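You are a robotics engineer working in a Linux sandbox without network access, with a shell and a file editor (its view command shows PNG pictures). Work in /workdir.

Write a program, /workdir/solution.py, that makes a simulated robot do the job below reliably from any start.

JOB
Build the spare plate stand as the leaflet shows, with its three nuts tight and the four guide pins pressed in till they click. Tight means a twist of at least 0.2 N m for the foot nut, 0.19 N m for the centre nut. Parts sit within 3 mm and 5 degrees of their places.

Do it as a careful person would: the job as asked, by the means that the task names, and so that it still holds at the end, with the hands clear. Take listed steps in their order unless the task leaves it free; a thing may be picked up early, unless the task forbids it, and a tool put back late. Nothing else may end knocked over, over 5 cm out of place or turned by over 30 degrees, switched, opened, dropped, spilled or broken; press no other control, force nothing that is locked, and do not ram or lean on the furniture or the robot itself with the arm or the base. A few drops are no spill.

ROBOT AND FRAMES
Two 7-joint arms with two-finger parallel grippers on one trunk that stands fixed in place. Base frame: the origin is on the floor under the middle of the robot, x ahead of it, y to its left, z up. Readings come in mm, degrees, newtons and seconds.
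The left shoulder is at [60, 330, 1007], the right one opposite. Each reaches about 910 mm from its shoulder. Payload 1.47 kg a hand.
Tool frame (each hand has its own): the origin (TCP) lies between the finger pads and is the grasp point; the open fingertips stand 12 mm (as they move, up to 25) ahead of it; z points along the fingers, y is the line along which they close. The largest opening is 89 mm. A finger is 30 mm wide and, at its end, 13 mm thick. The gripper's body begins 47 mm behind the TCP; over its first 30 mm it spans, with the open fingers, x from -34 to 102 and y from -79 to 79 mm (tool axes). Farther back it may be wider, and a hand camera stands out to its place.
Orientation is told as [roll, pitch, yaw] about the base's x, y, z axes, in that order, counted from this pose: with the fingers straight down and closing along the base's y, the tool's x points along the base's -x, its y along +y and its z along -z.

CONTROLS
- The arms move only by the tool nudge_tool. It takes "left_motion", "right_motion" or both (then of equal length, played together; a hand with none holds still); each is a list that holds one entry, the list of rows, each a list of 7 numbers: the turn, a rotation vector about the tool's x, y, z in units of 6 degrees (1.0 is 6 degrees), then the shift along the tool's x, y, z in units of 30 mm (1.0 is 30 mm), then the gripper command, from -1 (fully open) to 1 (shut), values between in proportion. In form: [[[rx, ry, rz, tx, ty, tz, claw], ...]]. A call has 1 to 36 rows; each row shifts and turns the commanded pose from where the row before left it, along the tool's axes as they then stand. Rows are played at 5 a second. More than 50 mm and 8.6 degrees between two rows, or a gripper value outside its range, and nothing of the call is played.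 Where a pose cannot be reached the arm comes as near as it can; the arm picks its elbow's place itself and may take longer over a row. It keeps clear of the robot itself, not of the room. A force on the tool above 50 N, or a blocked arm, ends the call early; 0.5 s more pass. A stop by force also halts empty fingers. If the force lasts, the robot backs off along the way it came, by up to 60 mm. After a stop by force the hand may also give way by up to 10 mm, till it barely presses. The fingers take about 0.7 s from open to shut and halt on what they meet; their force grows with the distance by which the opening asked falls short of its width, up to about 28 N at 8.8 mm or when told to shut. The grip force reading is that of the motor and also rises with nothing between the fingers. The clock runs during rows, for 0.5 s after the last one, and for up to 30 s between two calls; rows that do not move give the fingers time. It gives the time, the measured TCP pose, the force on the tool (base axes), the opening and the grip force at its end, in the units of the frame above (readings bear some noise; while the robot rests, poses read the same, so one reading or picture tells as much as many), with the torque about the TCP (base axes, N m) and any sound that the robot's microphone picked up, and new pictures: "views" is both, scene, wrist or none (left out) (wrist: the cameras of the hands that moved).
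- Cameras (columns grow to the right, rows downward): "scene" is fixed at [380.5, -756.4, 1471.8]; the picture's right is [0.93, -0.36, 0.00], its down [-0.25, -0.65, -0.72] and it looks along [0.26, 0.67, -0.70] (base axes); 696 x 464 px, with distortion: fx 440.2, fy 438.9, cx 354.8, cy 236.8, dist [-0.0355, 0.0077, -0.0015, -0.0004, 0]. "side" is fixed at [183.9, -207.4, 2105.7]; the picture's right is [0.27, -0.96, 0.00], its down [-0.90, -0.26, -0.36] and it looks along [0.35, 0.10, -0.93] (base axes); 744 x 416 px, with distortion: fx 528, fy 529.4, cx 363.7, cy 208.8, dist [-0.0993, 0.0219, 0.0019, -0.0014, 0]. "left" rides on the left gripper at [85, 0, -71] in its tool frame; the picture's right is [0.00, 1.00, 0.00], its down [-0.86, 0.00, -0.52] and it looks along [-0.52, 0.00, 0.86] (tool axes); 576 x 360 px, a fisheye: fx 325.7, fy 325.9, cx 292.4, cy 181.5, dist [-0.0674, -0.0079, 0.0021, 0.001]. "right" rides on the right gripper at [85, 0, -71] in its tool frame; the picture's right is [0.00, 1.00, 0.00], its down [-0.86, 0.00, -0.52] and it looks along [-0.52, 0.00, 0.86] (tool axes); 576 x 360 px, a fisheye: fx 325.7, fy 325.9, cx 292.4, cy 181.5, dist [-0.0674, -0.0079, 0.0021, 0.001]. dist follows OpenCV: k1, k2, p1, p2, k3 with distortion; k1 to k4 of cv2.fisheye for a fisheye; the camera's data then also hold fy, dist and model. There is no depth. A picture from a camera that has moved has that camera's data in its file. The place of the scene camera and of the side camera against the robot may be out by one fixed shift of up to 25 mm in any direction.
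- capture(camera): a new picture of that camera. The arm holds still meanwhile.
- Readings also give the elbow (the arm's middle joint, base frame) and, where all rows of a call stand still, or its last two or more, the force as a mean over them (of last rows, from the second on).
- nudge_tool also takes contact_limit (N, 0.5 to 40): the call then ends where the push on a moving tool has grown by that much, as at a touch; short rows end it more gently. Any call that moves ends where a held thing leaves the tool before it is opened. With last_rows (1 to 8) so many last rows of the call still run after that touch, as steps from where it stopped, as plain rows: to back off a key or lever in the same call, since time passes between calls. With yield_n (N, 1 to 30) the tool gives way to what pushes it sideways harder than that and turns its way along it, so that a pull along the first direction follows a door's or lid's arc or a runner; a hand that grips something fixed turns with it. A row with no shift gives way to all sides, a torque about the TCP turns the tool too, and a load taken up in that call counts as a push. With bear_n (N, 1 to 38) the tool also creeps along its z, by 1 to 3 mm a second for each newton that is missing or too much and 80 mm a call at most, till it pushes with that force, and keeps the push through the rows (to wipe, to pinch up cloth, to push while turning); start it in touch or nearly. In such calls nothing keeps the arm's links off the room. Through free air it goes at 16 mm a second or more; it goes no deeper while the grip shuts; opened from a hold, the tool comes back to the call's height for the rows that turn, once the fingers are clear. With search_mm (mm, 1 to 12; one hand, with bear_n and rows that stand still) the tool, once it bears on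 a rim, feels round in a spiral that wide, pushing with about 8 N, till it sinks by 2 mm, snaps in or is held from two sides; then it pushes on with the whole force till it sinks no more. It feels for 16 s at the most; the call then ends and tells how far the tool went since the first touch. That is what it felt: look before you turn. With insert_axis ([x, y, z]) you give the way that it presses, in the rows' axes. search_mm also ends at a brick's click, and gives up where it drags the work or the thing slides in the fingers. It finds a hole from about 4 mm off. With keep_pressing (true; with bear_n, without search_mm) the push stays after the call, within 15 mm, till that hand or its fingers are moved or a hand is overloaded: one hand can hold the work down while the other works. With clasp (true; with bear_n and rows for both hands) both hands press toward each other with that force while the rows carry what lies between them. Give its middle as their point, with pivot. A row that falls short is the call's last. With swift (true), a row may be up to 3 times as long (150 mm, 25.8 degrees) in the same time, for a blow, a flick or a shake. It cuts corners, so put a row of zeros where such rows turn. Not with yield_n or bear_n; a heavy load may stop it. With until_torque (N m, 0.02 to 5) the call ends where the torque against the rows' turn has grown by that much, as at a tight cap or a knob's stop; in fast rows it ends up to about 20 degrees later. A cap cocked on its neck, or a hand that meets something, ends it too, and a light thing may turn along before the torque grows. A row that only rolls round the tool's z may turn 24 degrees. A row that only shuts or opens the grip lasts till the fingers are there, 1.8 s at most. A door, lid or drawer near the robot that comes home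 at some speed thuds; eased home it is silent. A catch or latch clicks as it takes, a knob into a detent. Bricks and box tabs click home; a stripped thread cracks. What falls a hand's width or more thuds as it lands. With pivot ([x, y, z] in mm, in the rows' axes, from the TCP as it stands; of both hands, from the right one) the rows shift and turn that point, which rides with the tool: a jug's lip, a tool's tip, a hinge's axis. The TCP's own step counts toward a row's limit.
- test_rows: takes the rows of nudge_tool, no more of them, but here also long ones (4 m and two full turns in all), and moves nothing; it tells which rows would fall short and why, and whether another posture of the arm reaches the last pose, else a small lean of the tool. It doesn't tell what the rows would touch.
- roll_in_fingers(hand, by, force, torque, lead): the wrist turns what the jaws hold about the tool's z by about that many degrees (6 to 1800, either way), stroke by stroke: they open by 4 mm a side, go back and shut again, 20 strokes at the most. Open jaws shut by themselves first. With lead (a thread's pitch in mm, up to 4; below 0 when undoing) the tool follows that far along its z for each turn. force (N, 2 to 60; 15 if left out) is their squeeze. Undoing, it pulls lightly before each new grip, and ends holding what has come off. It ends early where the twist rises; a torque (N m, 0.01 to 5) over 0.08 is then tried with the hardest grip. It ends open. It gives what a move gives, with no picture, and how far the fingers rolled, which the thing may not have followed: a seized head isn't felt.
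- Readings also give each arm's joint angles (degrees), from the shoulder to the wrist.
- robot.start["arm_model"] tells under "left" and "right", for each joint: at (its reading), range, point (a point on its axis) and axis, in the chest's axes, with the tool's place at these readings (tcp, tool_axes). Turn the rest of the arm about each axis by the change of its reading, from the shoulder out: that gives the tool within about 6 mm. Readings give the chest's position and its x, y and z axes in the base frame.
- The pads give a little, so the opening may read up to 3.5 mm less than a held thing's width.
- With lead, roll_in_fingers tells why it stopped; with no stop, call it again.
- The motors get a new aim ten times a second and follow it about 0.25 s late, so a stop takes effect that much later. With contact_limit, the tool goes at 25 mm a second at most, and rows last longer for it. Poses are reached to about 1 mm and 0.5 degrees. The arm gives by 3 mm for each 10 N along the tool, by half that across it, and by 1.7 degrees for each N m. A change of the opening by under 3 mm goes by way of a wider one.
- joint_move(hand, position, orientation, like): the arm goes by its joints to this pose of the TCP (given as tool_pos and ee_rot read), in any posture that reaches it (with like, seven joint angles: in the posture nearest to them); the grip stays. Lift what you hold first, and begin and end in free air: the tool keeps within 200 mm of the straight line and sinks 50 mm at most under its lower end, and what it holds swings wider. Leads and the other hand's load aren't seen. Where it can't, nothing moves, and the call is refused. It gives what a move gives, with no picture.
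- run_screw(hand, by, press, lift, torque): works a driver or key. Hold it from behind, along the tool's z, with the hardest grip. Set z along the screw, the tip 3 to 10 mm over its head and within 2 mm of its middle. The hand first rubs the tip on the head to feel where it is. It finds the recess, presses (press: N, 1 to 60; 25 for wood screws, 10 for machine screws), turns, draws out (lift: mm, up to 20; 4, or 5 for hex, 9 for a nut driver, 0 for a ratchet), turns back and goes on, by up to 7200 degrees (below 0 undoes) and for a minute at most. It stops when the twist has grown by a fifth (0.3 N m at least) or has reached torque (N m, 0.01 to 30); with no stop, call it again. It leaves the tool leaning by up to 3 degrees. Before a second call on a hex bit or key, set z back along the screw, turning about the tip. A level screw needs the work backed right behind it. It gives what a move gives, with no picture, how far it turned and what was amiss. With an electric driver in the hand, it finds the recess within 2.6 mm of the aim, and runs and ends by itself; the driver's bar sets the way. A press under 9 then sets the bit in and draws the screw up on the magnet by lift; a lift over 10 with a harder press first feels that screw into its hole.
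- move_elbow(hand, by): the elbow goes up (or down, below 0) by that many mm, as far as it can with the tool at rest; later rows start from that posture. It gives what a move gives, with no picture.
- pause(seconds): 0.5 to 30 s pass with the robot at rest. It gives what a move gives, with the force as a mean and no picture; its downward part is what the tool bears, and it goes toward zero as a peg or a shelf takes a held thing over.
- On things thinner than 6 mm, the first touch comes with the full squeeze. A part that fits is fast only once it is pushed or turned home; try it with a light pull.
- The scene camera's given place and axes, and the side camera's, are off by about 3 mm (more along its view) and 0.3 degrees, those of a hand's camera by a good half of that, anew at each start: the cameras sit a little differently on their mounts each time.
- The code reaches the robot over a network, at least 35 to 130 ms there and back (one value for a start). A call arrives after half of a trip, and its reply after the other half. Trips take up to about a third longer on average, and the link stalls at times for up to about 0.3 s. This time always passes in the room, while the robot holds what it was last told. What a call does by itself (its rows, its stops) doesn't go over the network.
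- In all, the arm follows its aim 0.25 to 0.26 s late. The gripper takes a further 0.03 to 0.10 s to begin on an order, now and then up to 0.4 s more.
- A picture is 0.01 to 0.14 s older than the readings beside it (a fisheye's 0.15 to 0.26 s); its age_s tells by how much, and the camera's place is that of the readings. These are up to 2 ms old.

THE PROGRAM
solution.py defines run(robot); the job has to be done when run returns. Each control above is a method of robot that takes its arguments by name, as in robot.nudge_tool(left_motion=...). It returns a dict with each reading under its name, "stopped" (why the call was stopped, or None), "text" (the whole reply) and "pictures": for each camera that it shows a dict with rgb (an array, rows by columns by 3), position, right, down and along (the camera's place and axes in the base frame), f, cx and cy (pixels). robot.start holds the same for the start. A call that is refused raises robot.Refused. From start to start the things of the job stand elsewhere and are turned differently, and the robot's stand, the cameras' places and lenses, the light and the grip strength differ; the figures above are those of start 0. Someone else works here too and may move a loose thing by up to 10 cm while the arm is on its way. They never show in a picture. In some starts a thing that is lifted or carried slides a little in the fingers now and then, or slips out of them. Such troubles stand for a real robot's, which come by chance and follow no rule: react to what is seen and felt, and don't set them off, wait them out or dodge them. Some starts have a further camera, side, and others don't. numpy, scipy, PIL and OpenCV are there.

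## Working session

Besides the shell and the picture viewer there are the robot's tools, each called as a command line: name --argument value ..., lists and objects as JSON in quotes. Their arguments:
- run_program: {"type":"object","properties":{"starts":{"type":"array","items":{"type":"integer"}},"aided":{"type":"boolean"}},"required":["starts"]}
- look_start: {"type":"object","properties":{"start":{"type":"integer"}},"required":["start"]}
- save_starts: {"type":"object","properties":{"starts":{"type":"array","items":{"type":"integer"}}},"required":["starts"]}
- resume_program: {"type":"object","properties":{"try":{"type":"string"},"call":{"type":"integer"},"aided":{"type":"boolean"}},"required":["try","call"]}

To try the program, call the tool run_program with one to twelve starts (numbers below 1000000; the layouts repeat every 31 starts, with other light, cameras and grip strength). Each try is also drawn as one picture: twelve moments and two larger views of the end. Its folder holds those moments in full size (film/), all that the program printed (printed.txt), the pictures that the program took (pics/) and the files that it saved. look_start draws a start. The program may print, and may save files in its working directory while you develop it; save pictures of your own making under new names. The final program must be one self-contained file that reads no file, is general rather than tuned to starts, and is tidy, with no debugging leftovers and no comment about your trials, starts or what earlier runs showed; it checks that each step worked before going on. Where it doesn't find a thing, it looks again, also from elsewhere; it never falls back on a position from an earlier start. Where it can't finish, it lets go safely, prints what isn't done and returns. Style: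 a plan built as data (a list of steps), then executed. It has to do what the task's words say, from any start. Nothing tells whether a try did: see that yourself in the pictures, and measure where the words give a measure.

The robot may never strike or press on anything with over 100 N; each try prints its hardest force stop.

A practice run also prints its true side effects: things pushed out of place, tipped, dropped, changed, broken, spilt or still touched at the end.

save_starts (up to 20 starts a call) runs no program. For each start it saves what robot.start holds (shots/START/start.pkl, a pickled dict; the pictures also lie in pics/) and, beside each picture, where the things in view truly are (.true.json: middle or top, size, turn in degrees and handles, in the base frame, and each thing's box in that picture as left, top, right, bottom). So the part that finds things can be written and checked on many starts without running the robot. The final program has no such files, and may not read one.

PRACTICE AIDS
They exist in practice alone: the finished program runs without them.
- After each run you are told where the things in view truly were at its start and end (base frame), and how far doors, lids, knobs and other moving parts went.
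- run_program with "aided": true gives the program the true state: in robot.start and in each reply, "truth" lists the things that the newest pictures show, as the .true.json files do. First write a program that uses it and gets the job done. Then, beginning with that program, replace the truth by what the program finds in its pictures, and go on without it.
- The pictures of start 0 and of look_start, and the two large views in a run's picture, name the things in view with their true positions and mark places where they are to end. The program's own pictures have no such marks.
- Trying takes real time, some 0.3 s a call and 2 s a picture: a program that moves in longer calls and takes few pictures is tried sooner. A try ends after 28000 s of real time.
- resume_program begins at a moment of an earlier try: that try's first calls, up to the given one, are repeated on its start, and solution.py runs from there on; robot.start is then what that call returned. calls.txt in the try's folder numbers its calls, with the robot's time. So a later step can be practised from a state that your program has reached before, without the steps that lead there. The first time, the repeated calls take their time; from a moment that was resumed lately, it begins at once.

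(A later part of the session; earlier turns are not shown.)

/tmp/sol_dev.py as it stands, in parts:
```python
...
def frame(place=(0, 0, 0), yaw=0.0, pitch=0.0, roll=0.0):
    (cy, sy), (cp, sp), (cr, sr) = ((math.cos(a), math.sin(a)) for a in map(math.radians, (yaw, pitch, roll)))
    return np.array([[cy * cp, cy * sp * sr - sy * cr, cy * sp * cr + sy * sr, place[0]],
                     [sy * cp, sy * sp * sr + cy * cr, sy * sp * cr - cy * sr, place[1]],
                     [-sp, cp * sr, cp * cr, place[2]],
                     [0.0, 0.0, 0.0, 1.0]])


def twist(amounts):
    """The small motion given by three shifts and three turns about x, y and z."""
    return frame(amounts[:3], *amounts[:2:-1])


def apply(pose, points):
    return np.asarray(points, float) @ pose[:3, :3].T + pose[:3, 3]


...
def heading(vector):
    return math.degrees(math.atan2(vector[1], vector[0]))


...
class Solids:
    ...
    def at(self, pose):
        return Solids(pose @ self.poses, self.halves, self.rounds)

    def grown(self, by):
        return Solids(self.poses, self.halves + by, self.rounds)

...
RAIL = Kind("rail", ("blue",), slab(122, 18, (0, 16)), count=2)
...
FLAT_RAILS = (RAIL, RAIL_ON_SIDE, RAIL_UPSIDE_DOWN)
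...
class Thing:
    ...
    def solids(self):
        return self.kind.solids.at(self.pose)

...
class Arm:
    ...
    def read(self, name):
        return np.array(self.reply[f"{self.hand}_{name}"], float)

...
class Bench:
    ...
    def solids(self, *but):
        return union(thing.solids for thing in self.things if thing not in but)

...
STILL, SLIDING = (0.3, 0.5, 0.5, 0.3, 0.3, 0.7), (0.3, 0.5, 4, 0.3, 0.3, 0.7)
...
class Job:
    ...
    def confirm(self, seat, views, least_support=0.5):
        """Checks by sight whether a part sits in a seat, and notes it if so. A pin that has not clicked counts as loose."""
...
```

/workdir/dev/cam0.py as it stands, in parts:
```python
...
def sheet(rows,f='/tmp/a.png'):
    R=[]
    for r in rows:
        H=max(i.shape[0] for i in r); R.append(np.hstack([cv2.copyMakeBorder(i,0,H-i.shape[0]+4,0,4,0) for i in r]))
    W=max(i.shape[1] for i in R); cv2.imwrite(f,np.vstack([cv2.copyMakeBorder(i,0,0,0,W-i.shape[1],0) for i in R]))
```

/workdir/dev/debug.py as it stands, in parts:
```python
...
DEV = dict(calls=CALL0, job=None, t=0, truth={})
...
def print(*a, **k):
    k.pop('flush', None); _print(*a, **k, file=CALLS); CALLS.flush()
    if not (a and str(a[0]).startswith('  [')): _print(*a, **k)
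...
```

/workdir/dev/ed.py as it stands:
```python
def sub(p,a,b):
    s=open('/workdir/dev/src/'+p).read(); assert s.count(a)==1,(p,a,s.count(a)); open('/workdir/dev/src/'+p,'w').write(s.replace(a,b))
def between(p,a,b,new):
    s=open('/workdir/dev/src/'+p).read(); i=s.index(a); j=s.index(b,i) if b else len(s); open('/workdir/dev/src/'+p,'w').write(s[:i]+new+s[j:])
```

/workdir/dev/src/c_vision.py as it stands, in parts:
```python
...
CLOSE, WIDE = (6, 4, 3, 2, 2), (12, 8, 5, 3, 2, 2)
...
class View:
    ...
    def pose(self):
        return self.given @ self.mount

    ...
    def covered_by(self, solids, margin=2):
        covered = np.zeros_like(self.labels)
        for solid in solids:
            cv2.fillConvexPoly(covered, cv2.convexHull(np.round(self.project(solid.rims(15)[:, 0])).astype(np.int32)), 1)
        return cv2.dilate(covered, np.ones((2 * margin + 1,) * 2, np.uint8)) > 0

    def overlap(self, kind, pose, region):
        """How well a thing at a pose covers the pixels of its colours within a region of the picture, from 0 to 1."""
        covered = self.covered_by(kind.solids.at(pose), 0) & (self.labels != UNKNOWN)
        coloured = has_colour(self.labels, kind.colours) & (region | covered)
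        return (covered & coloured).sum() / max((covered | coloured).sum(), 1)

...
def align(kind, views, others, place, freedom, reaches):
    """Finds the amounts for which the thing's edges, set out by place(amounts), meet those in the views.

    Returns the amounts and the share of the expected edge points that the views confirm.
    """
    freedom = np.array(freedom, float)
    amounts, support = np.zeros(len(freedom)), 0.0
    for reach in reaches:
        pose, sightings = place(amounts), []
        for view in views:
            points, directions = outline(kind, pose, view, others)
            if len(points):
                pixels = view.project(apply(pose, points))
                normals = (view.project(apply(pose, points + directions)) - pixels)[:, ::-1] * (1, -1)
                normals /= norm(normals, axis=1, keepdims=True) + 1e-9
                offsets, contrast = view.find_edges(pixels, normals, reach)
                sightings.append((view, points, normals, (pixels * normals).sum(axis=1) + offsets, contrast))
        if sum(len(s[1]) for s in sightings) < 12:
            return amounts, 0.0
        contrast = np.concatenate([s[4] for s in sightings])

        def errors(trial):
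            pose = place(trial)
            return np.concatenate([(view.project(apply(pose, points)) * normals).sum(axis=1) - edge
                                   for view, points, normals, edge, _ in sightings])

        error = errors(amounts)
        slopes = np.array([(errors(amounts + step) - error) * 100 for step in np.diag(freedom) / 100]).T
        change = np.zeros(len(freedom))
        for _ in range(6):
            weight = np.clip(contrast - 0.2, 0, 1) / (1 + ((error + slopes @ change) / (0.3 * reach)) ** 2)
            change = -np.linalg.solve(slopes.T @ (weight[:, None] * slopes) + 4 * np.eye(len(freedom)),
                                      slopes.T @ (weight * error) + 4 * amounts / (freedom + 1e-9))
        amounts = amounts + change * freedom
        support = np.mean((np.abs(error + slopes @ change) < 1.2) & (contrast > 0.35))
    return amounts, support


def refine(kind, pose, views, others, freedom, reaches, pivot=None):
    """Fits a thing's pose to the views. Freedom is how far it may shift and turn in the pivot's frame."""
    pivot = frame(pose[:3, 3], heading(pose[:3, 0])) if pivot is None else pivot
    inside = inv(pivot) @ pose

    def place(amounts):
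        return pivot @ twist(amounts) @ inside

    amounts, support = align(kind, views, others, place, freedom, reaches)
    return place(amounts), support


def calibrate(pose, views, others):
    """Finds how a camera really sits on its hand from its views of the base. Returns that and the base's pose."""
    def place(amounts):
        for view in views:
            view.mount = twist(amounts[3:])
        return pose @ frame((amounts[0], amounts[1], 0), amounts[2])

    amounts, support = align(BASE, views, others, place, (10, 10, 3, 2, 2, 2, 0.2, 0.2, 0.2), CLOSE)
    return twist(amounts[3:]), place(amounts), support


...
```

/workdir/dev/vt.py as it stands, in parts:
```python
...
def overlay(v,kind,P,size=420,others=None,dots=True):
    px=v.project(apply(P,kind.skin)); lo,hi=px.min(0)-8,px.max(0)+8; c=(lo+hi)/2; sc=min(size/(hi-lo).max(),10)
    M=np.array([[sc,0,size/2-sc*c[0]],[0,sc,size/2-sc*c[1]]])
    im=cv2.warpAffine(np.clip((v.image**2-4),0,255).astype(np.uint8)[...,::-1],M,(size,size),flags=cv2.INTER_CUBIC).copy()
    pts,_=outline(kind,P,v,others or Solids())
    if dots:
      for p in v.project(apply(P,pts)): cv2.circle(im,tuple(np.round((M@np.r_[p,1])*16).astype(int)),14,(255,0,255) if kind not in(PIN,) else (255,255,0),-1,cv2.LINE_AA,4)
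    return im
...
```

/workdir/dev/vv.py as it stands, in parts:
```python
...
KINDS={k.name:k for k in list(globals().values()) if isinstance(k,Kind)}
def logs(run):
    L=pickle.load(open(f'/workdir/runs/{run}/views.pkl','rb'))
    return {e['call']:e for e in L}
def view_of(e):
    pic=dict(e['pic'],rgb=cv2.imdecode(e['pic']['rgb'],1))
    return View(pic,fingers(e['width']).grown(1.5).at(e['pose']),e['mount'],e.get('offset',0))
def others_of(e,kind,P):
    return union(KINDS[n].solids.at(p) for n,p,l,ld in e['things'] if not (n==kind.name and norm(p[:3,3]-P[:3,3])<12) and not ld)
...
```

View /tmp/a.png

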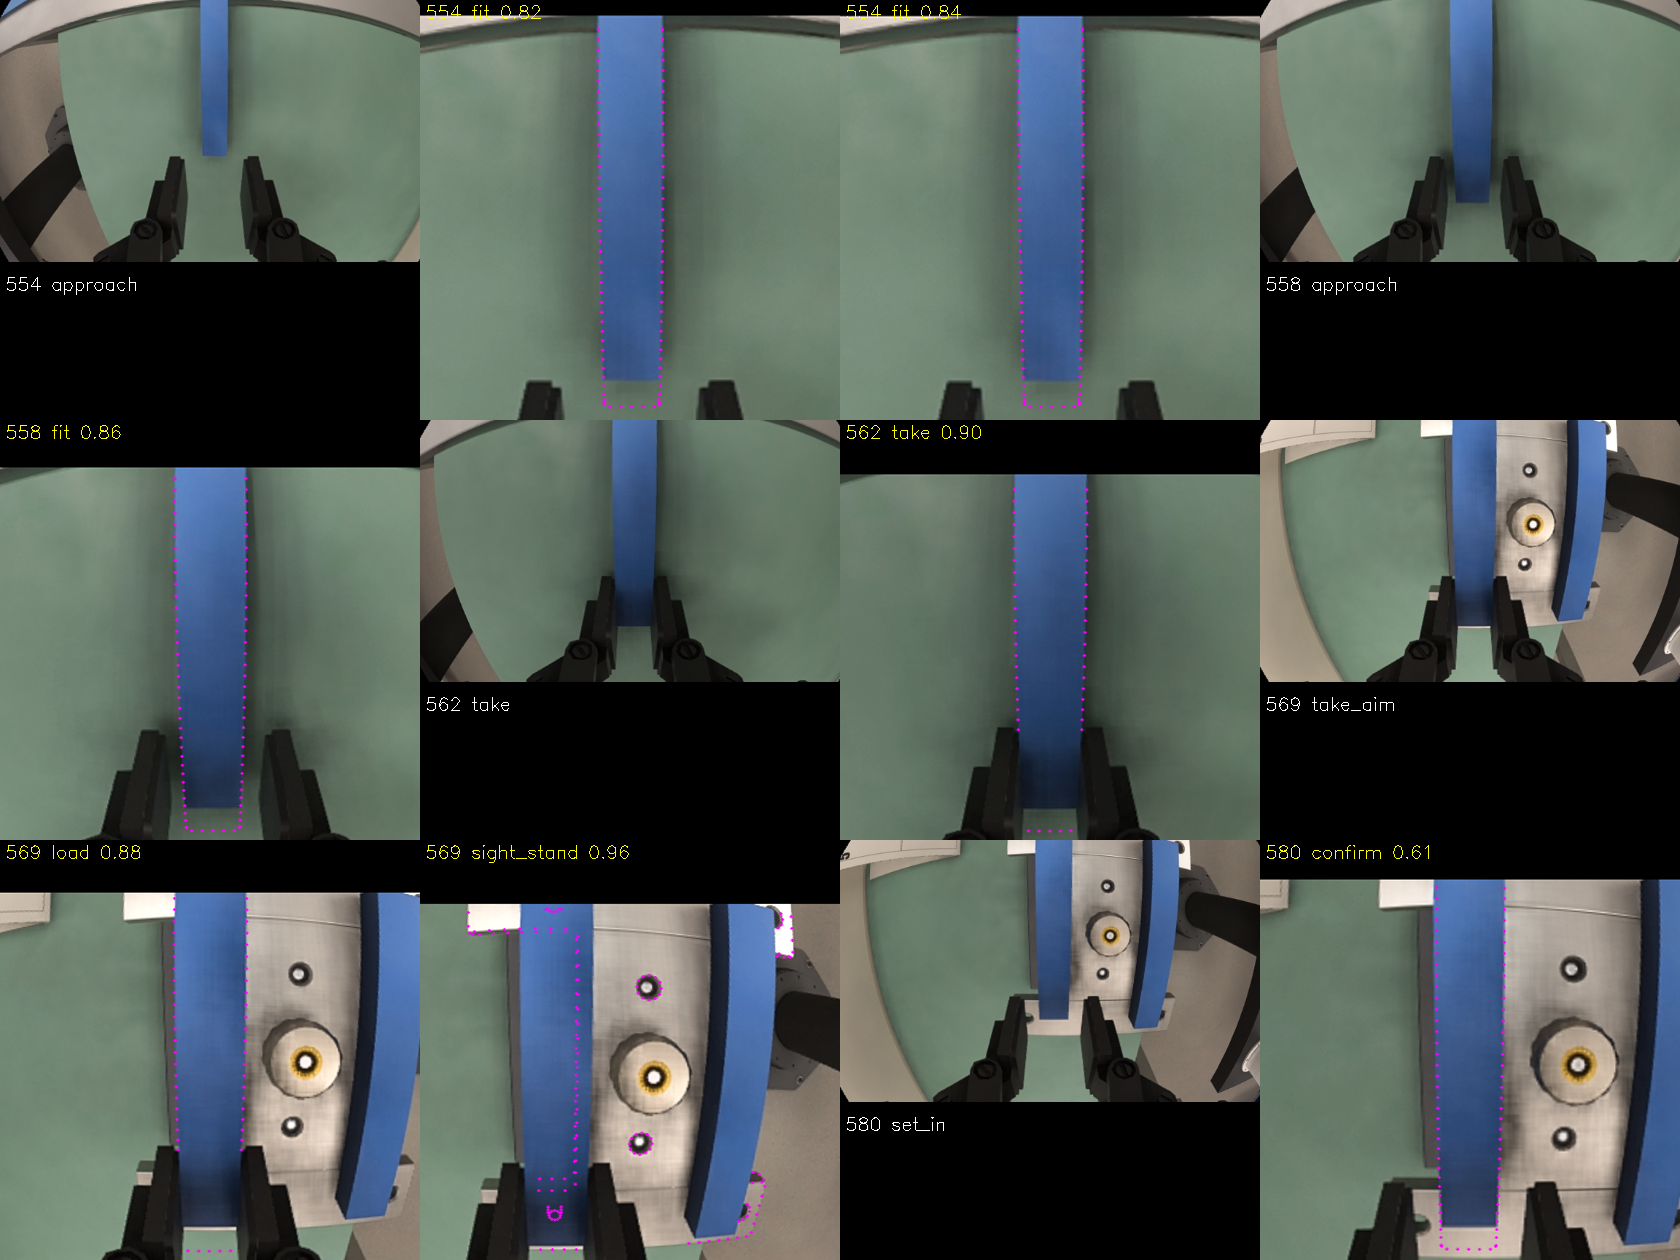

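```bash
cd /workdir; cat > /tmp/e.py <<'E'
exec(open('dev/ed.py').read())
F='c_vision.py'
sub(F,'''    Returns the amounts and the share of the expected edge points that the views confirm.
''','''    Returns the amounts and the share of the expected edge points that the views confirm. A rail's ends count for half of it.
''')
sub(F,'''(pixels * normals).sum(axis=1) + offsets, contrast))
''','''(pixels * normals).sum(axis=1) + offsets, contrast, directions))
''')
sub(F,'''        contrast = np.concatenate([s[4] for s in sightings])
''','''        contrast, directions = (np.concatenate([s[column] for s in sightings]) for column in (4, 5))
''')
sub(F,'''for view, points, normals, edge, _ in sightings])''','''for view, points, normals, edge, *_ in sightings])''')
sub(F,'''        support = np.mean((np.abs(error + slopes @ change) < 1.2) & (contrast > 0.35))
''','''        confirmed = (np.abs(error + slopes @ change) < 1.2) & (contrast > 0.35)
        support = confirmed.mean()
        if kind in FLAT_RAILS:
            ends = confirmed[np.abs(directions[:, 0]) < 0.5]
            DEV["ends"] = len(ends), ends.sum(), support
            support = (support + (ends.sum() + 0.6) / (len(ends) + 1)) / 2
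''')
between(F,'def refine(','def calibrate','''def refine(kind, pose, views, others, freedom, reaches, pivot=None):
    """Fits a thing's pose to the views. Freedom is how far it may shift and turn in the pivot's frame.

    A rail that fits badly is also tried farther along its length.
    """
    pivot = frame(pose[:3, 3], heading(pose[:3, 0])) if pivot is None else pivot

    def fit(shift):
        def place(amounts):
            return pivot @ twist(amounts) @ inside

        inside = inv(pivot) @ pose @ frame((shift, 0, 0))
        amounts, support = align(kind, views, others, place, freedom, reaches)
        return place(amounts), support

    best = fit(0)
    for shift in (4, -4, 8, -8, 12, -12) if kind in FLAT_RAILS and 0.25 < best[1] < 0.7 else ():
        best = max(best, fit(shift), key=lambda found: found[1] + 0.1 * (found is best))
    return best


''')
E
python /tmp/e.py
cat > dev/r3.py <<'E'
import sys,glob,re; part=int(sys.argv[1]); pat=sys.argv[2]; sys.argv=sys.argv[:1]
exec(open('/workdir/dev/vv.py').read()); import sol_dev as _s; DEV=_s.DEV={}
for run in sorted(r.split('/')[-1] for r in glob.glob('/workdir/runs/0*') if re.match(pat,r.split('/')[-1]))[part::2]:
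    L=logs(run); out=[]
    for c,e in L.items():
        for n,p0,P,s,who in e.get('fits',[])[:1]:
            if n=='rail':
                v=view_of(e); o=others_of(e,RAIL,P)
                fr,re_={'fit':((1.2,1.2,0,0,0,1.2),(6,3.6,3,2,2)),'take':((1.5,.5,.3,.3,.7,1),WIDE),'load':(STILL,WIDE),'confirm':((1,1,.5,.3,.3,1),CLOSE)}[who]
                Q,s2=refine(RAIL,p0,[v],o,fr,re_)
                err=lambda P:min([norm(apply(P,(0,0,8))-t['centre']) for t in e['truth'] if t['name']=='nest rail'] or [99])
                flag='  <<<' if s2<0.8 or err(Q)>2 or err(P)>2 else ''
                print(run,c,who,'old %.2f err %.1f new %.2f err %.1f'%(s,err(P),s2,err(Q)),DEV.get('ends')[:2],flag)
E
for p in 0 1; do OMP_NUM_THREADS=1 python dev/r3.py $p '03[01]' > /tmp/r3_$p.txt 2>&1 & sleep 3; done; wait; cat /tmp/r3_?.txt | grep -c .; grep -h "<<<\|Error" /tmp/r3_?.txt | sed 's/np.int64//'; cat /tmp/r3_?.txt | awk '{print $3, int($9*10)/10}' | sort | uniq -c
```

```text
296
030_start62 299 confirm old 0.00 err 398.4 new 0.00 err 398.4 (20, (20))   <<<
030_start64 278 load old 0.92 err 0.8 new 0.77 err 6.4 (4, (4))   <<<
030_start64 281 load old 1.00 err 2.1 new 0.86 err 7.8 (5, (0))   <<<
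031_start80 519 confirm old 1.00 err 2.3 new 0.97 err 2.3 (7, (7))   <<<
030_start63 374 load old 1.00 err 0.7 new 0.85 err 2.5 (5, (5))   <<<
030_start65 237 load old 1.00 err 0.4 new 0.78 err 0.4 (5, (3))   <<<
030_start65 244 confirm old 0.94 err 1.1 new 0.63 err 1.1 (7, (2))   <<<
030_start67 254 load old 1.00 err 0.3 new 0.97 err 3.7 (23, (2))   <<<
031_start79 590 confirm old 0.94 err 0.9 new 0.63 err 0.9 (7, (2))   <<<
031_start86 554 fit old 0.82 err 10.2 new 0.70 err 1.7 (18, (4))   <<<
031_start86 558 fit old 0.86 err 10.2 new 0.53 err 10.2 (7, (0))   <<<
031_start86 562 take old 0.90 err 10.2 new 0.97 err 0.6 (5, (0))   <<<
031_start86 566 load old 0.90 err 9.4 new 0.50 err 9.4 (5, (0))   <<<
031_start86 569 load old 0.88 err 9.3 new 0.85 err 2.8 (5, (0))   <<<
031_start86 580 confirm old 0.61 err 10.5 new 0.85 err 5.1 (7, (3))   <<<
031_start88 757 confirm old 0.00 err 397.7 new 0.00 err 397.7 (5, (5))   <<<
      2 confirm 0
      2 confirm 0.6
      3 confirm 0.8
     43 confirm 0.9
      1 fit 0.5
      1 fit 0.7
      1 fit 0.8
     97 fit 0.9
      1 load 0.5
      2 load 0.7
      5 load 0.8
     88 load 0.9
     50 take 0.9
```

```bash
cd /workdir; cat > dev/v4.py <<'E'
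# v4.py RUN:call ... first fit of each, zoomed
import sys; A=sys.argv[1:]; sys.argv=sys.argv[:1]
exec(open('/workdir/dev/vv.py').read()); ims=[]
for a in A:
    run,c=a.split(':'); e=logs(run)[int(c)]; v=view_of(e); n,p0,P,s,who=e['fits'][0]
    im=overlay(v,KINDS[n],P,420,others_of(e,KINDS[n],P)); cv2.putText(im,f'{run[-7:]} {c} {who} {s:.2f}',(5,18),0,.6,(0,255,255)); ims.append(im)
while len(ims)%4: ims.append(ims[0]*0)
sheet(ims,4)
E
OMP_NUM_THREADS=1 python dev/v4.py 030_start65:237 030_start65:244 031_start79:590 030_start67:254 030_start63:374 030_start64:278 030_start64:281 031_start80:519 2>&1 | grep -v Gimbal; grep -h "\[278 \|\[281 " runs/030_start64/trace.txt | grep load;  grep -h "\[254 " runs/030_start67/trace.txt | grep load; grep -h "\[374 " runs/030_start63/trace.txt | grep load
```

```text
  [278 448] load rail change [ 0.01 -0.39 -6.11 -0.   -0.02  0.52] sup 0.92 mid [664.6   74.5  940.25] ([664.0, 75.0, 940.0], 91.0, 7)
  [281 451] load rail change [ 2.97 -0.3  -0.74 -0.02 -5.74 -0.15] sup 1.0 mid [661.47  77.93 935.49] ([661.0, 76.0, 936.0], 90.0, 7)
  [254 394] load rail change [ 0.17 -0.02 -0.15 -0.   -0.55 -0.  ] sup 1.0 mid [596.76  73.8  946.97] ([597.0, 74.0, 947.0], 90.0, 0)
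  [374 658] load rail change [ 0.7   0.23 -1.84  0.   -2.44 -0.18] sup 1.0 mid [610.84 -73.41 947.51] ([611.0, -73.0, 947.0], -90.0, 3)
```

View /tmp/a.png

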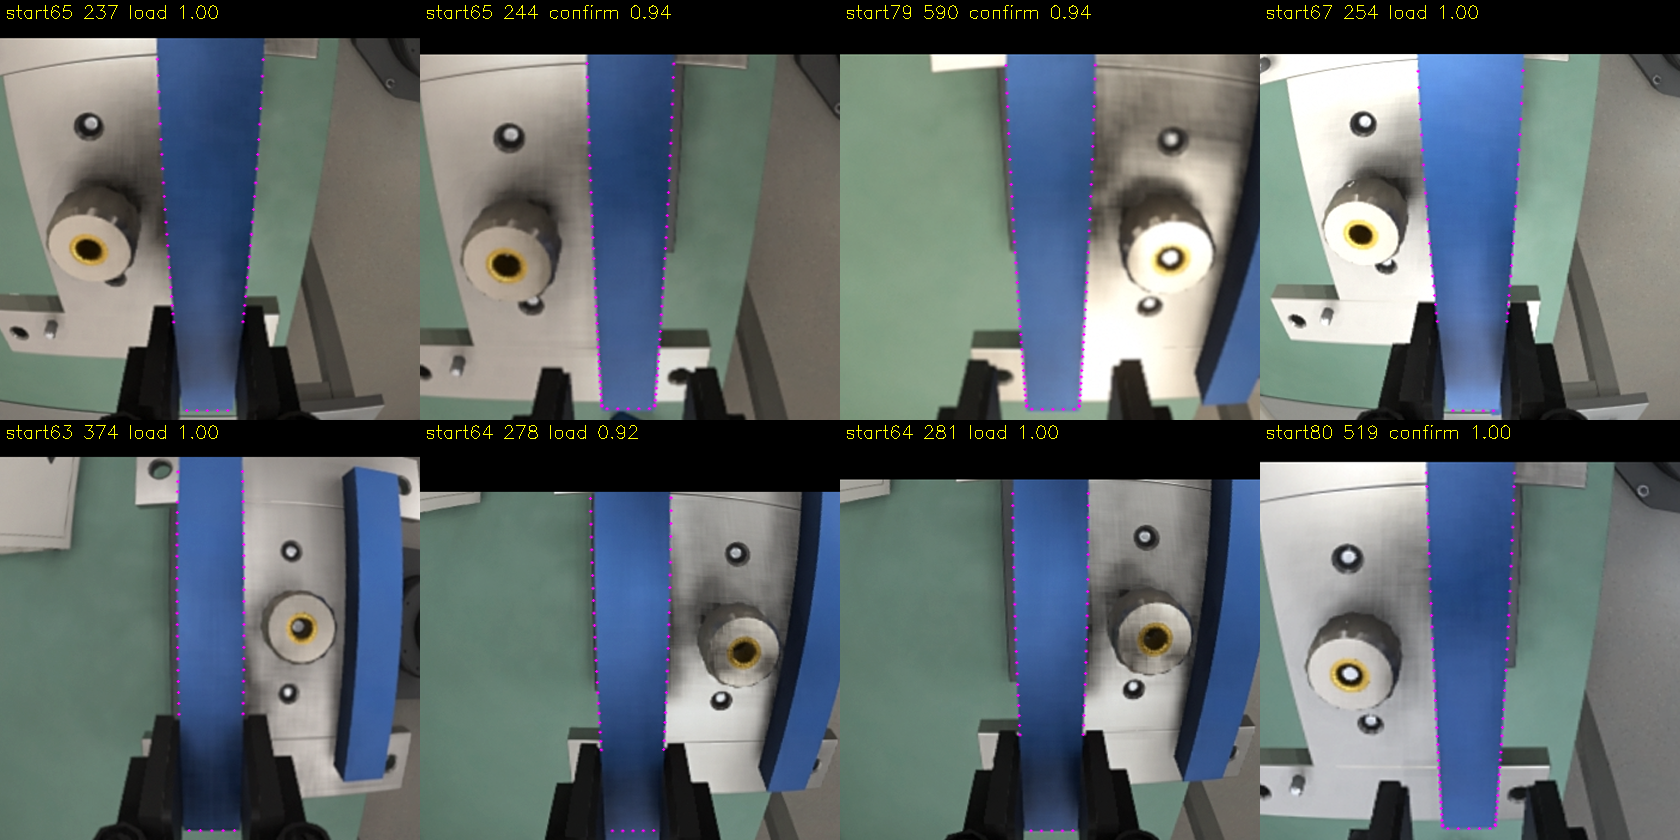

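```bash
cd /workdir; cat > /tmp/e.py <<'E'
exec(open('dev/ed.py').read())
F='c_vision.py'
sub(F,''' A rail's ends count for half of it.
''',''' A rail's ends count like its sides.
''')
sub(F,'''        contrast, directions = (np.concatenate([s[column] for s in sightings]) for column in (4, 5))
''','''        contrast, directions = (np.concatenate([s[column] for s in sightings]) for column in (4, 5))
        ends = (np.abs(directions[:, 0]) < 0.5) & (kind in FLAT_RAILS)
        emphasis = np.where(ends, np.clip((~ends).sum() / max(ends.sum(), 1), 1, 10), 1)
''')
sub(F,'''            weight = np.clip(contrast - 0.2, 0, 1) /''','''            weight = emphasis * np.clip(contrast - 0.2, 0, 1) /''')
between(F,'        confirmed = (np.abs','    return amounts, support\n\n\ndef refine','''        support = np.average((np.abs(error + slopes @ change) < 1.2) & (contrast > 0.35), weights=emphasis)
''')
between(F,'def refine(','def calibrate','''def refine(kind, pose, views, others, freedom, reaches, pivot=None):
    """Fits a thing's pose to the views. Freedom is how far it may shift and turn in the pivot's frame.

    A rail that fits badly is also tried where, along its length, it best covers the blue.
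    """
    pivot = frame(pose[:3, 3], heading(pose[:3, 0])) if pivot is None else pivot

    def fit(start):
        def place(amounts):
            return pivot @ twist(amounts) @ inv(pivot) @ start

        amounts, support = align(kind, views, others, place, freedom, reaches)
        return place(amounts), support

    pose, support = fit(pose)
    if kind in FLAT_RAILS and 0.25 < support < 0.75:
        regions = [view.covered_by(kind.solids.grown((16, 0, 0)).at(pose)) for view in views]
        other = fit(max((pose @ frame((shift, 0, 0)) for shift in sorted(range(-16, 17), key=abs)),
                        key=lambda trial: sum(view.overlap(kind, trial, region) for view, region in zip(views, regions))))
        if other[1] > support + 0.1:
            return other
    return pose, support


''')
E
python /tmp/e.py; sed -i "s/,DEV.get('ends')\[:2\]//" dev/r3.py
for p in 0 1; do OMP_NUM_THREADS=1 python dev/r3.py $p '03[01]' > /tmp/r3_$p.txt 2>&1 & sleep 3; done; wait; cat /tmp/r3_?.txt | grep -c .; grep -h "<<<\|Error" /tmp/r3_?.txt | sed 's/np.int64//'; cat /tmp/r3_?.txt | awk '{print $3, int($9*10)/10}' | sort | uniq -c; cat dev/h6.py | head -40
```

```text
296
030_start62 299 confirm old 0.00 err 398.4 new 0.00 err 398.4   <<<
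030_start64 278 load old 0.92 err 0.8 new 0.78 err 6.4   <<<
030_start64 281 load old 1.00 err 2.1 new 0.93 err 7.8   <<<
031_start80 519 confirm old 1.00 err 2.3 new 1.00 err 2.2   <<<
031_start80 535 load old 1.00 err 1.5 new 0.92 err 2.3   <<<
030_start63 374 load old 1.00 err 0.7 new 0.85 err 2.6   <<<
031_start86 554 fit old 0.82 err 10.2 new 1.00 err 0.7   <<<
031_start86 558 fit old 0.86 err 10.2 new 1.00 err 0.2   <<<
031_start86 562 take old 0.90 err 10.2 new 1.00 err 0.2   <<<
031_start86 566 load old 0.90 err 9.4 new 1.00 err 1.2   <<<
031_start86 569 load old 0.88 err 9.3 new 0.98 err 1.0   <<<
031_start86 580 confirm old 0.61 err 10.5 new 0.90 err 4.4   <<<
031_start88 757 confirm old 0.00 err 397.7 new 0.00 err 397.7   <<<
      2 confirm 0
      8 confirm 0.9
     40 confirm 1
      6 fit 0.9
     94 fit 1
      1 load 0.7
      4 load 0.8
     33 load 0.9
     58 load 1
      2 take 0.9
     48 take 1
# list candidates of see_load for a sighting
import sys,glob
want=[(a.split(':')[0],int(a.split(':')[1])) for a in sys.argv[1:]]; sys.argv=sys.argv[:1]
exec(open('/workdir/dev/vv.py').read())
import sol_dev,re; sol_dev.DEV={}
from types import SimpleNamespace as NS
for r in pickle.load(open('/tmp/held.pkl','rb')):
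  for e,t in r['seen']:
    if (r['run'],e['call']) not in want: continue
    k=KINDS[r['kind']]; e0=r['take']; j=Job.__new__(Job); j.load=Thing(k,r['P']); j.grasp=j.usual_grasp=inv(r['P'])@e0['pose']; j.usual_support=r['sup']
    rel0=apply(inv(e0['pose']),r['truth']['centre'])-apply(inv(e0['pose']),apply(r['P'],(0,0,k.height/2)))
    j.arm=NS(pose=e['pose'],width=10); j.bench=Bench(); j.bench.things=[Thing(KINDS[n_],p) for n_,p,l,ld in e['things'] if not ld]
    view=view_of(e); pivot=j.pivot(); expected=e['pose']@inv(j.grasp); others=j.bench.solids(); region=view.covered_by(k.solids.at(expected),20)
    print(r['run'],e['call'],'usual',r['sup'],'truth',t['centre'],t['tilt'],'rel0',rel0, 'take tilt', r['truth']['tilt'])
    for sh,trials in SLIPS[:2]:
        for change,freedom in trials:
            P,s=refine(k,pivot@twist(change)@inv(pivot)@expected,[view],others,freedom,WIDE,pivot)
            err=pivot[:3,:3].T@(apply(P,(0,0,k.height/2))+e['pose'][:3,:3]@rel0-t['centre']); shift=apply(P-expected,(0,0,k.height/2))
            doubt=0.05*norm(shift*(1,1,0.3 if shift[2]<0 else 1))+0.02*turn_between(P,expected); o=view.overlap(k,P,region)
            print('  ',change,freedom,'err',err,'shift',pivot[:3,:3].T@shift,'turn %.1f sup %.2f ov %.2f doubt %.2f score %.2f'%(turn_between(P,expected),s,o,doubt,s+o-doubt))
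```

```bash
cd /workdir; cat dev/h5.py; ls -la /tmp/held.pkl; grep -l "held.pkl" dev/*.py
```

```text
# replay see_load on logged sightings
import sys,glob
part=int(sys.argv[1]); pat=sys.argv[2]; sys.argv=sys.argv[:1]
exec(open('/workdir/dev/vv.py').read())
import sol_dev,re; sol_dev.DEV={}
from types import SimpleNamespace as NS
H=[r for r in pickle.load(open('/tmp/held.pkl','rb')) if re.match(pat,r['run'])][part::2]
n=0; t0=time.time()
for r in H:
    k=KINDS[r['kind']]; e0=r['take']; j=Job.__new__(Job); j.load=Thing(k,r['P']); j.grasp=j.usual_grasp=inv(r['P'])@e0['pose']; j.usual_support=r['sup']; j.move=NS(grip=NS(width=0))
    rel0=apply(inv(e0['pose']),r['truth']['centre'])-apply(inv(e0['pose']),apply(r['P'],(0,0,k.height/2)))
    for e,t in r['seen'][:5]:
        j.arm=NS(pose=e['pose'],width=10); j.bench=Bench(); j.bench.things=[Thing(KINDS[n_],p) for n_,p,l,ld in e['things'] if not ld]
        ok=j.see_load(view_of(e)); P=j.load.pose; n+=1
        err=j.pivot()[:3,:3].T@(apply(P,(0,0,k.height/2))+e['pose'][:3,:3]@rel0-t['centre']); tilt=np.degrees(np.arccos(P[2,2]))
        if not ok or abs(err[0])>1.8 or abs(err[2])>2.5 or abs(tilt-t['tilt'])>2.2: print(r['run'],e['call'],k.name,'lean %.0f'%tool_angles(j.grasp)[1],ok,err,'tilt %.0f'%tilt,t['tilt'],'sup %.2f/%.2f'%(sol_dev.DEV['support'],r['sup']),flush=True)
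print(n,time.time()-t0)
-rw-r--r-- 1 agent agent 267656219 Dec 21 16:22 /tmp/held.pkl
dev/h1.py
dev/h2.py
dev/h5.py
dev/h6.py
```

```bash
cd /workdir; grep -v "^[0-9]" runs/031_start88/trace.txt | awk '/STEP 8/,/STEP 9/' | cut -c1-200 | head -70
```

```text
  [387 798] STEP 8 put the slide in the column
  [387 798] plan fit left slide [818.09  -1.86 740.     0.     0.   149.64] lean 32.0 cost 3.43 goal [ 628.62 -126.67  833.99] cpu 0.03
  [395 818] fit still_there fit slide [818.13  -1.58 740.     0.     0.   149.6 ] change [ 0.03  0.28  0.    0.    0.   -0.04] sup 0.89
  [399 823] fit still_there fit slide [818.28  -1.92 740.     0.     0.   149.66] change [ 0.15 -0.35  0.    0.    0.    0.06] sup 0.85
  [405 831] fit carry_out take slide [818.1   -2.63 740.18   0.05   0.25 149.12] change [ 0.09 -0.24  0.18 -0.17 -0.19 -0.28] sup 0.78
  [410 838] load slide change [ 1.    0.03 -4.94 -0.   -0.79  0.22] sup 0.79 mid [ 629.01 -126.33  950.74] ([629.0, -124.0, 951.0], 92.0, 7)
  [410 838] stand 0.97 [ 0.07  0.92  0.01  0.    0.   -0.04]
  [413 842] load slide change [ 0.17  0.05  0.07 -0.01 -0.05  0.09] sup 0.77 mid [ 627.69 -127.45  943.44] ([628.0, -125.0, 943.0], 91.0, 7)
  [413 842] stand 0.98 [0.18 0.3  0.02 0.   0.   0.14]
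  [417 846] height 51.21
  [418 848] height feel 50.55
  [419 850] height bear 50.05
  [420 852] height feel 48.0
  [421 854] height bear 47.06
  [426 858] load slide change [ 14.61   0.09  -1.93  -0.06 -12.18   0.15] sup 0.79 mid [ 628.34 -121.34  941.39] ([628.0, -120.0, 942.0], 91.0, 19)
  [426 858] stand 0.97 [-0.4  -0.19  0.02  0.    0.   -0.02]
  [429 864] height 50.24
  [430 866] height feel 49.24
  [431 868] height bear 48.26
  [432 870] height feel 45.31
  [433 872] height bear 44.26
  [438 876] load slide change [ 0.15 -0.03 -8.3  -0.01 -0.08  0.23] sup 0.68 mid [ 627.31 -127.94  935.89] ([627.0, -120.0, 943.0], 91.0, 23)
  [438 876] stand 0.57 [ 0.31 -0.41  0.01  0.    0.   -0.23]
  [442 882] height 47.08
  [443 883] height feel 39.3
  [444 886] height bear 39.24
  [445 887] height feel 37.11
  [446 889] height bear 36.33
  [451 894] load slide change [-0.07  0.09 -0.03  0.   -0.02 -0.09] sup 0.45 mid [ 626.87 -126.95  943.68] ([627.0, -115.0, 950.0], 90.0, 33)
  [451 894] stand 0.35 [ 0.59  0.14  0.01 -0.    0.    0.01]
put the slide in the column: the stand is not where it was
  [456 908] load slide change [ 7.08  0.55 -3.51  0.13 -8.77 -0.22] sup 0.58 mid [817.08  -2.86 828.17] ([807.0, 3.0, 839.0], 149.0, 33)
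  [462 922] fit still_there fit slide [818.85  -0.37 740.18   0.05   0.25 149.1 ] change [ 0.75  2.26  0.    0.    0.   -0.02] sup 0.29
  [462 922] fit still_there fit slide [819.    -0.42 740.18   0.05   0.25 148.65] change [ 0.9   2.2   0.    0.    0.   -0.46] sup 0.28
  [468 931] discover find_stand 2 ['base'] -> base [ 629. -125.  740.    0.    0.   90.] cpu 1.68
  [468 931] STEP 8 put the slide in the column
  [477 946] fit examine confirm slide [ 628.29 -124.41  833.91   -0.02    0.12   91.06] change [-0.26  1.28 -0.08 -0.12 -0.02  0.38] sup 0.48
  [477 946] confirm slide 0.48 1.56 [nan nan nan]
  [477 946] discover examine 3 ['slide'] -> slide on its edge [832. -12. 740.   0.   0. -30.] cpu 9.24
  [477 946] plan stage left slide on its edge [831.82 -12.37 740.     0.     0.   -30.19] lean 46.0 cost 5.9 goal [560.8 200.8 740. ] cpu 3.16
  [480 964] fit still_there fit slide on its edge [832.47 -12.08 740.     0.     0.   -30.31] change [ 0.66  0.29  0.    0.    0.   -0.12] sup 0.73
  [480 964] fit still_there fit slide on its edge [832.51 -12.04 740.     0.     0.   -30.34] change [ 0.7   0.33  0.    0.    0.   -0.15] sup 0.74
  [484 969] fit still_there fit slide on its edge [831.57 -11.52 740.     0.     0.   -30.55] change [-0.91  0.56  0.    0.    0.   -0.24] sup 0.8
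  [484 969] fit still_there fit slide on its edge [831.46 -11.48 740.     0.     0.   -30.53] change [-1.01  0.6   0.    0.    0.   -0.21] sup 0.77
  [488 973] fit carry_out take slide on its edge [829.6  -10.88 740.5   -0.17   1.4  -30.11] change [-2.07  0.47  0.5   0.69  1.22  0.64] sup 0.88
  [492 979] load slide on its edge change [-0.5   0.3   0.08  0.05 -0.01 -0.04] sup 0.9 mid [563.46 200.52 824.82]
  [499 988] fit still_there fit slide on its edge [563.46 200.95 740.     0.     0.    -0.35] change [ 2.66  0.15  0.    0.    0.   -0.35] sup 0.93
  [499 988] plan tip left slide on its edge [563.46 200.95 740.     0.     0.    -0.35] lean -18.0 cost 2.68 goal [817.92 -75.12 781.82] cpu 0.63
  [503 994] fit still_there fit slide on its edge [561.84 200.83 740.     0.     0.    -0.62] change [-1.62 -0.12  0.    0.    0.   -0.26] sup 0.85
  [507 1000] fit still_there fit slide on its edge [562.81 200.85 740.     0.     0.    -0.54] change [0.98 0.02 0.   0.   0.   0.07] sup 0.73
  [507 1000] fit still_there fit slide on its edge [562.87 200.88 740.     0.     0.    -0.71] change [ 1.03  0.06  0.    0.    0.   -0.09] sup 0.73
  [511 1004] fit carry_out take slide on its edge [563.38 200.81 739.99  -0.    -0.62  -0.7 ] change [ 0.56 -0.49 -0.01 -0.1  -0.62 -0.37] sup 0.76
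  [516 1012] load slide on its edge change [-0.01  0.58 -0.05 -0.01 -0.02 -0.27] sup 0.18 mid [795.9  -42.01 826.68]
put the slide in the column: the slide on its edge is no longer in the hand
put the slide in the column: the part slipped out of the left hand
  [518 1020] DROP slide on its edge [816.1  -76.47 823.96  -0.84 -85.92 -59.4 ]
  [519 1021] STEP 8 put the slide in the column
  [530 1037] fit examine confirm slide [ 628.36 -125.83  833.99    0.05   -0.01   90.97] change [-0.18 -0.14 -0.01  0.01  0.05  0.29] sup 0.45
  [530 1037] confirm slide 0.45 0.37 [ nan  nan 0.68]
  [530 1037] discover examine 3 ['slide'] -> slide [822. -76. 740.   0.   0. 116.] cpu 0.78
  [530 1037] plan stage right slide [822.31 -75.63 740.     0.     0.   115.63] lean 32.0 cost 6.45 goal [ 778.5 -101.5  740. ] cpu 1.33
  [535 1055] fit still_there fit slide [822.6  -76.02 740.     0.     0.   115.89] change [ 0.29 -0.39  0.    0.    0.    0.26] sup 0.91
  [539 1060] fit still_there fit slide [822.53 -75.89 740.     0.     0.   116.04] change [-0.07  0.13  0.    0.    0.    0.16] sup 0.82
  [539 1060] fit still_there fit slide [822.53 -75.89 740.     0.     0.   116.06] change [-0.08  0.13  0.    0.    0.    0.17] sup 0.83
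  [544 1065] fit carry_out take slide [822.64 -75.54 739.8    0.05  -0.05 116.53] change [ 0.09  0.4  -0.2  -0.05  0.03  0.47] sup 0.63
  [549 1071] load slide change [-0.41  0.03 -0.49  0.04  0.08  0.03] sup 0.63 mid [ 778.15 -100.99  829.7 ] ([778.0, -100.0, 830.0], 149.0, 0)
  [556 1080] fit still_there fit slide [ 779.32 -100.86  740.      0.      0.    150.2 ] change [0.82 0.64 0.   0.   0.   0.2 ] sup 0.85
  [556 1080] fit still_there fit slide [ 779.35 -100.86  740.      0.      0.    150.21] change [0.84 0.64 0.   0.   0.   0.21] sup 0.85
  [556 1080] plan fit right slide [ 779.32 -100.86  740.      0.      0.    150.2 ] lean 25.0 cost 2.68 goal [ 628.55 -125.69  833.99] cpu 0.03
  [559 1084] fit still_there fit slide [ 779.36 -100.5   740.      0.      0.    150.2 ] change [0.03 0.36 0.   0.   0.   0.  ] sup 0.82
```

```bash
cd /workdir; awk '$1>=508 && $1<=519' runs/031_start88/trace.txt | cut -c1-260; awk '$1>=476 && $1<=483' runs/030_start62/trace.txt | cut -c1-260;  (for p in 0 1; do OMP_NUM_THREADS=1 python - $p <<'E' &
import sys
s=open('/workdir/dev/h5.py').read().replace("if re.match(pat,r['run'])","if r['kind']=='rail'")
sys.argv=['',sys.argv[1],'.']; exec(s)
E
sleep 3; done; wait) 2>&1 | grep -v Gimbal
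```

```text
508 1000.9 nudge l1  [581.6, 201.3, 797.3] [-0.2, -17.9, 179.8] F[0.6, -0.3, 0.2] T[-0.04, 0.03, -0.01] w54.2 0.1 J[28, 40, -20]  
509 1002.5 nudge l1  [581.6, 201.1, 797.2] [-0.1, -18.0, 179.7] F[-1.1, 0.0, -0.4] T[0.0, -0.01, -0.01] w42.8 26.6 J[28, 40, -20]  
510 1003.6 pause l {'seconds': 0.5} [581.6, 201.1, 797.2] [-0.1, -18.0, 179.7] F[0.0, 0.4, 0.1] T[0.0, 0.03, -0.03] w42.8 26.9 J[28, 40, -20]  
512 1005.4 nudge l3  [581.4, 200.6, 822.1] [-0.1, -17.8, 179.7] F[0.5, -0.4, -2.2] T[0.0, -0.07, -0.04] w42.8 27.0 J[28, 38, -21]  
513 1009.2 nudge l15  [789.5, -27.3, 849.0] [0.6, 67.1, 120.6] F[-0.6, 1.1, 0.6] T[0.0, 0.0, -0.04] w43.6 0.0 J[-12, 77, 61]  
514 1011.0 move_ l {'by': 150} [789.3, -28.1, 847.4] [1.0, 67.4, 120.8] F[0.2, -0.4, 0.3] T[0.02, 0.01, 0.0] w0.0 21.9 J[8, 61, 23]  ['left hand out of reach, approached as far as the arm can: row 1']
515 1012.1 pause l {'seconds': 0.5} [789.0, -28.0, 846.7] [1.2, 67.3, 120.9] F[0.3, -0.3, 0.2] T[-0.02, 0.01, -0.03] w0.0 21.7 J[8, 61, 23]  
517 1018.6 nudge l1  [789.0, -27.9, 846.8] [1.1, 67.3, 120.9] F[0.3, -0.2, 0.0] T[0.02, 0.02, -0.02] w0.0 22.2 J[8, 61, 23] STOP row 1 (left): the held thing left the tool 
518 1019.5 nudge l1  [789.0, -28.0, 846.8] [1.1, 67.3, 120.9] F[-0.3, -0.9, -0.5] T[0.02, 0.01, 0.0] w0.0 21.8 J[8, 61, 23]  
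519 1020.9 nudge l3  [788.7, -28.5, 907.2] [1.2, 67.3, 120.9] F[-0.5, 0.2, -0.3] T[0.01, -0.01, -0.02] w0.0 21.5 J[8, 54, 21]  
476 751.2 nudge r34  [514.8, 101.1, 820.3] [-0.1, -34.9, -45.1] F[0.5, -0.8, 1.0] T[-0.01, 0.03, 0.0] w13.7 28.5 J[53, 45, 3]  
477 752.3 pause r {'seconds': 0.5} [514.5, 100.9, 820.1] [-0.1, -34.8, -45.0] F[-0.9, -1.1, 0.5] T[0.0, 0.0, 0.02] w13.7 27.5 J[53, 45, 3]  
479 754.1 nudge r2 {'contact_limit': 8} [515.3, 104.1, 796.1] [0.2, -35.3, -45.2] F[-0.2, 0.0, -0.4] T[0.02, 0.0, -0.03] w13.7 27.6 J[53, 48, 2]  
480 755.3 nudge r1 {'contact_limit': 8} [513.2, 102.7, 781.9] [-0.3, -34.8, -44.9] F[0.6, 0.0, 0.3] T[0.01, 0.0, -0.02] w11.7 1.5 J[53, 49, 2]  
481 756.4 nudge r4 {'contact_limit': 4} [514.1, 104.0, 777.8] [-0.3, -34.8, -45.0] F[0.0, -0.3, -0.5] T[0.0, -0.03, 0.03] w0.1 22.7 J[53, 50, 2] STOP row 3 (right): the held thing left the tool 
482 757.2 nudge r1  [514.0, 103.9, 777.4] [-0.4, -34.8, -45.0] F[0.8, 0.5, 0.3] T[-0.01, -0.01, -0.02] w0.1 22.3 J[53, 50, 2]  
483 758.4 nudge r3  [513.0, 104.6, 837.9] [-0.4, -34.7, -44.9] F[0.7, 0.0, -0.4] T[-0.02, -0.04, 0.03] w0.1 22.6 J[53, 44, 3]  
018_start14 235 rail lean 11 True [-1.26 -0.6   0.18] tilt 0 7 sup 0.82/0.82
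018_start14 238 rail lean 11 True [-1.29 -0.51 -4.06] tilt 3 4 sup 0.86/0.82
30 12.261281251907349
32 13.27872896194458
```

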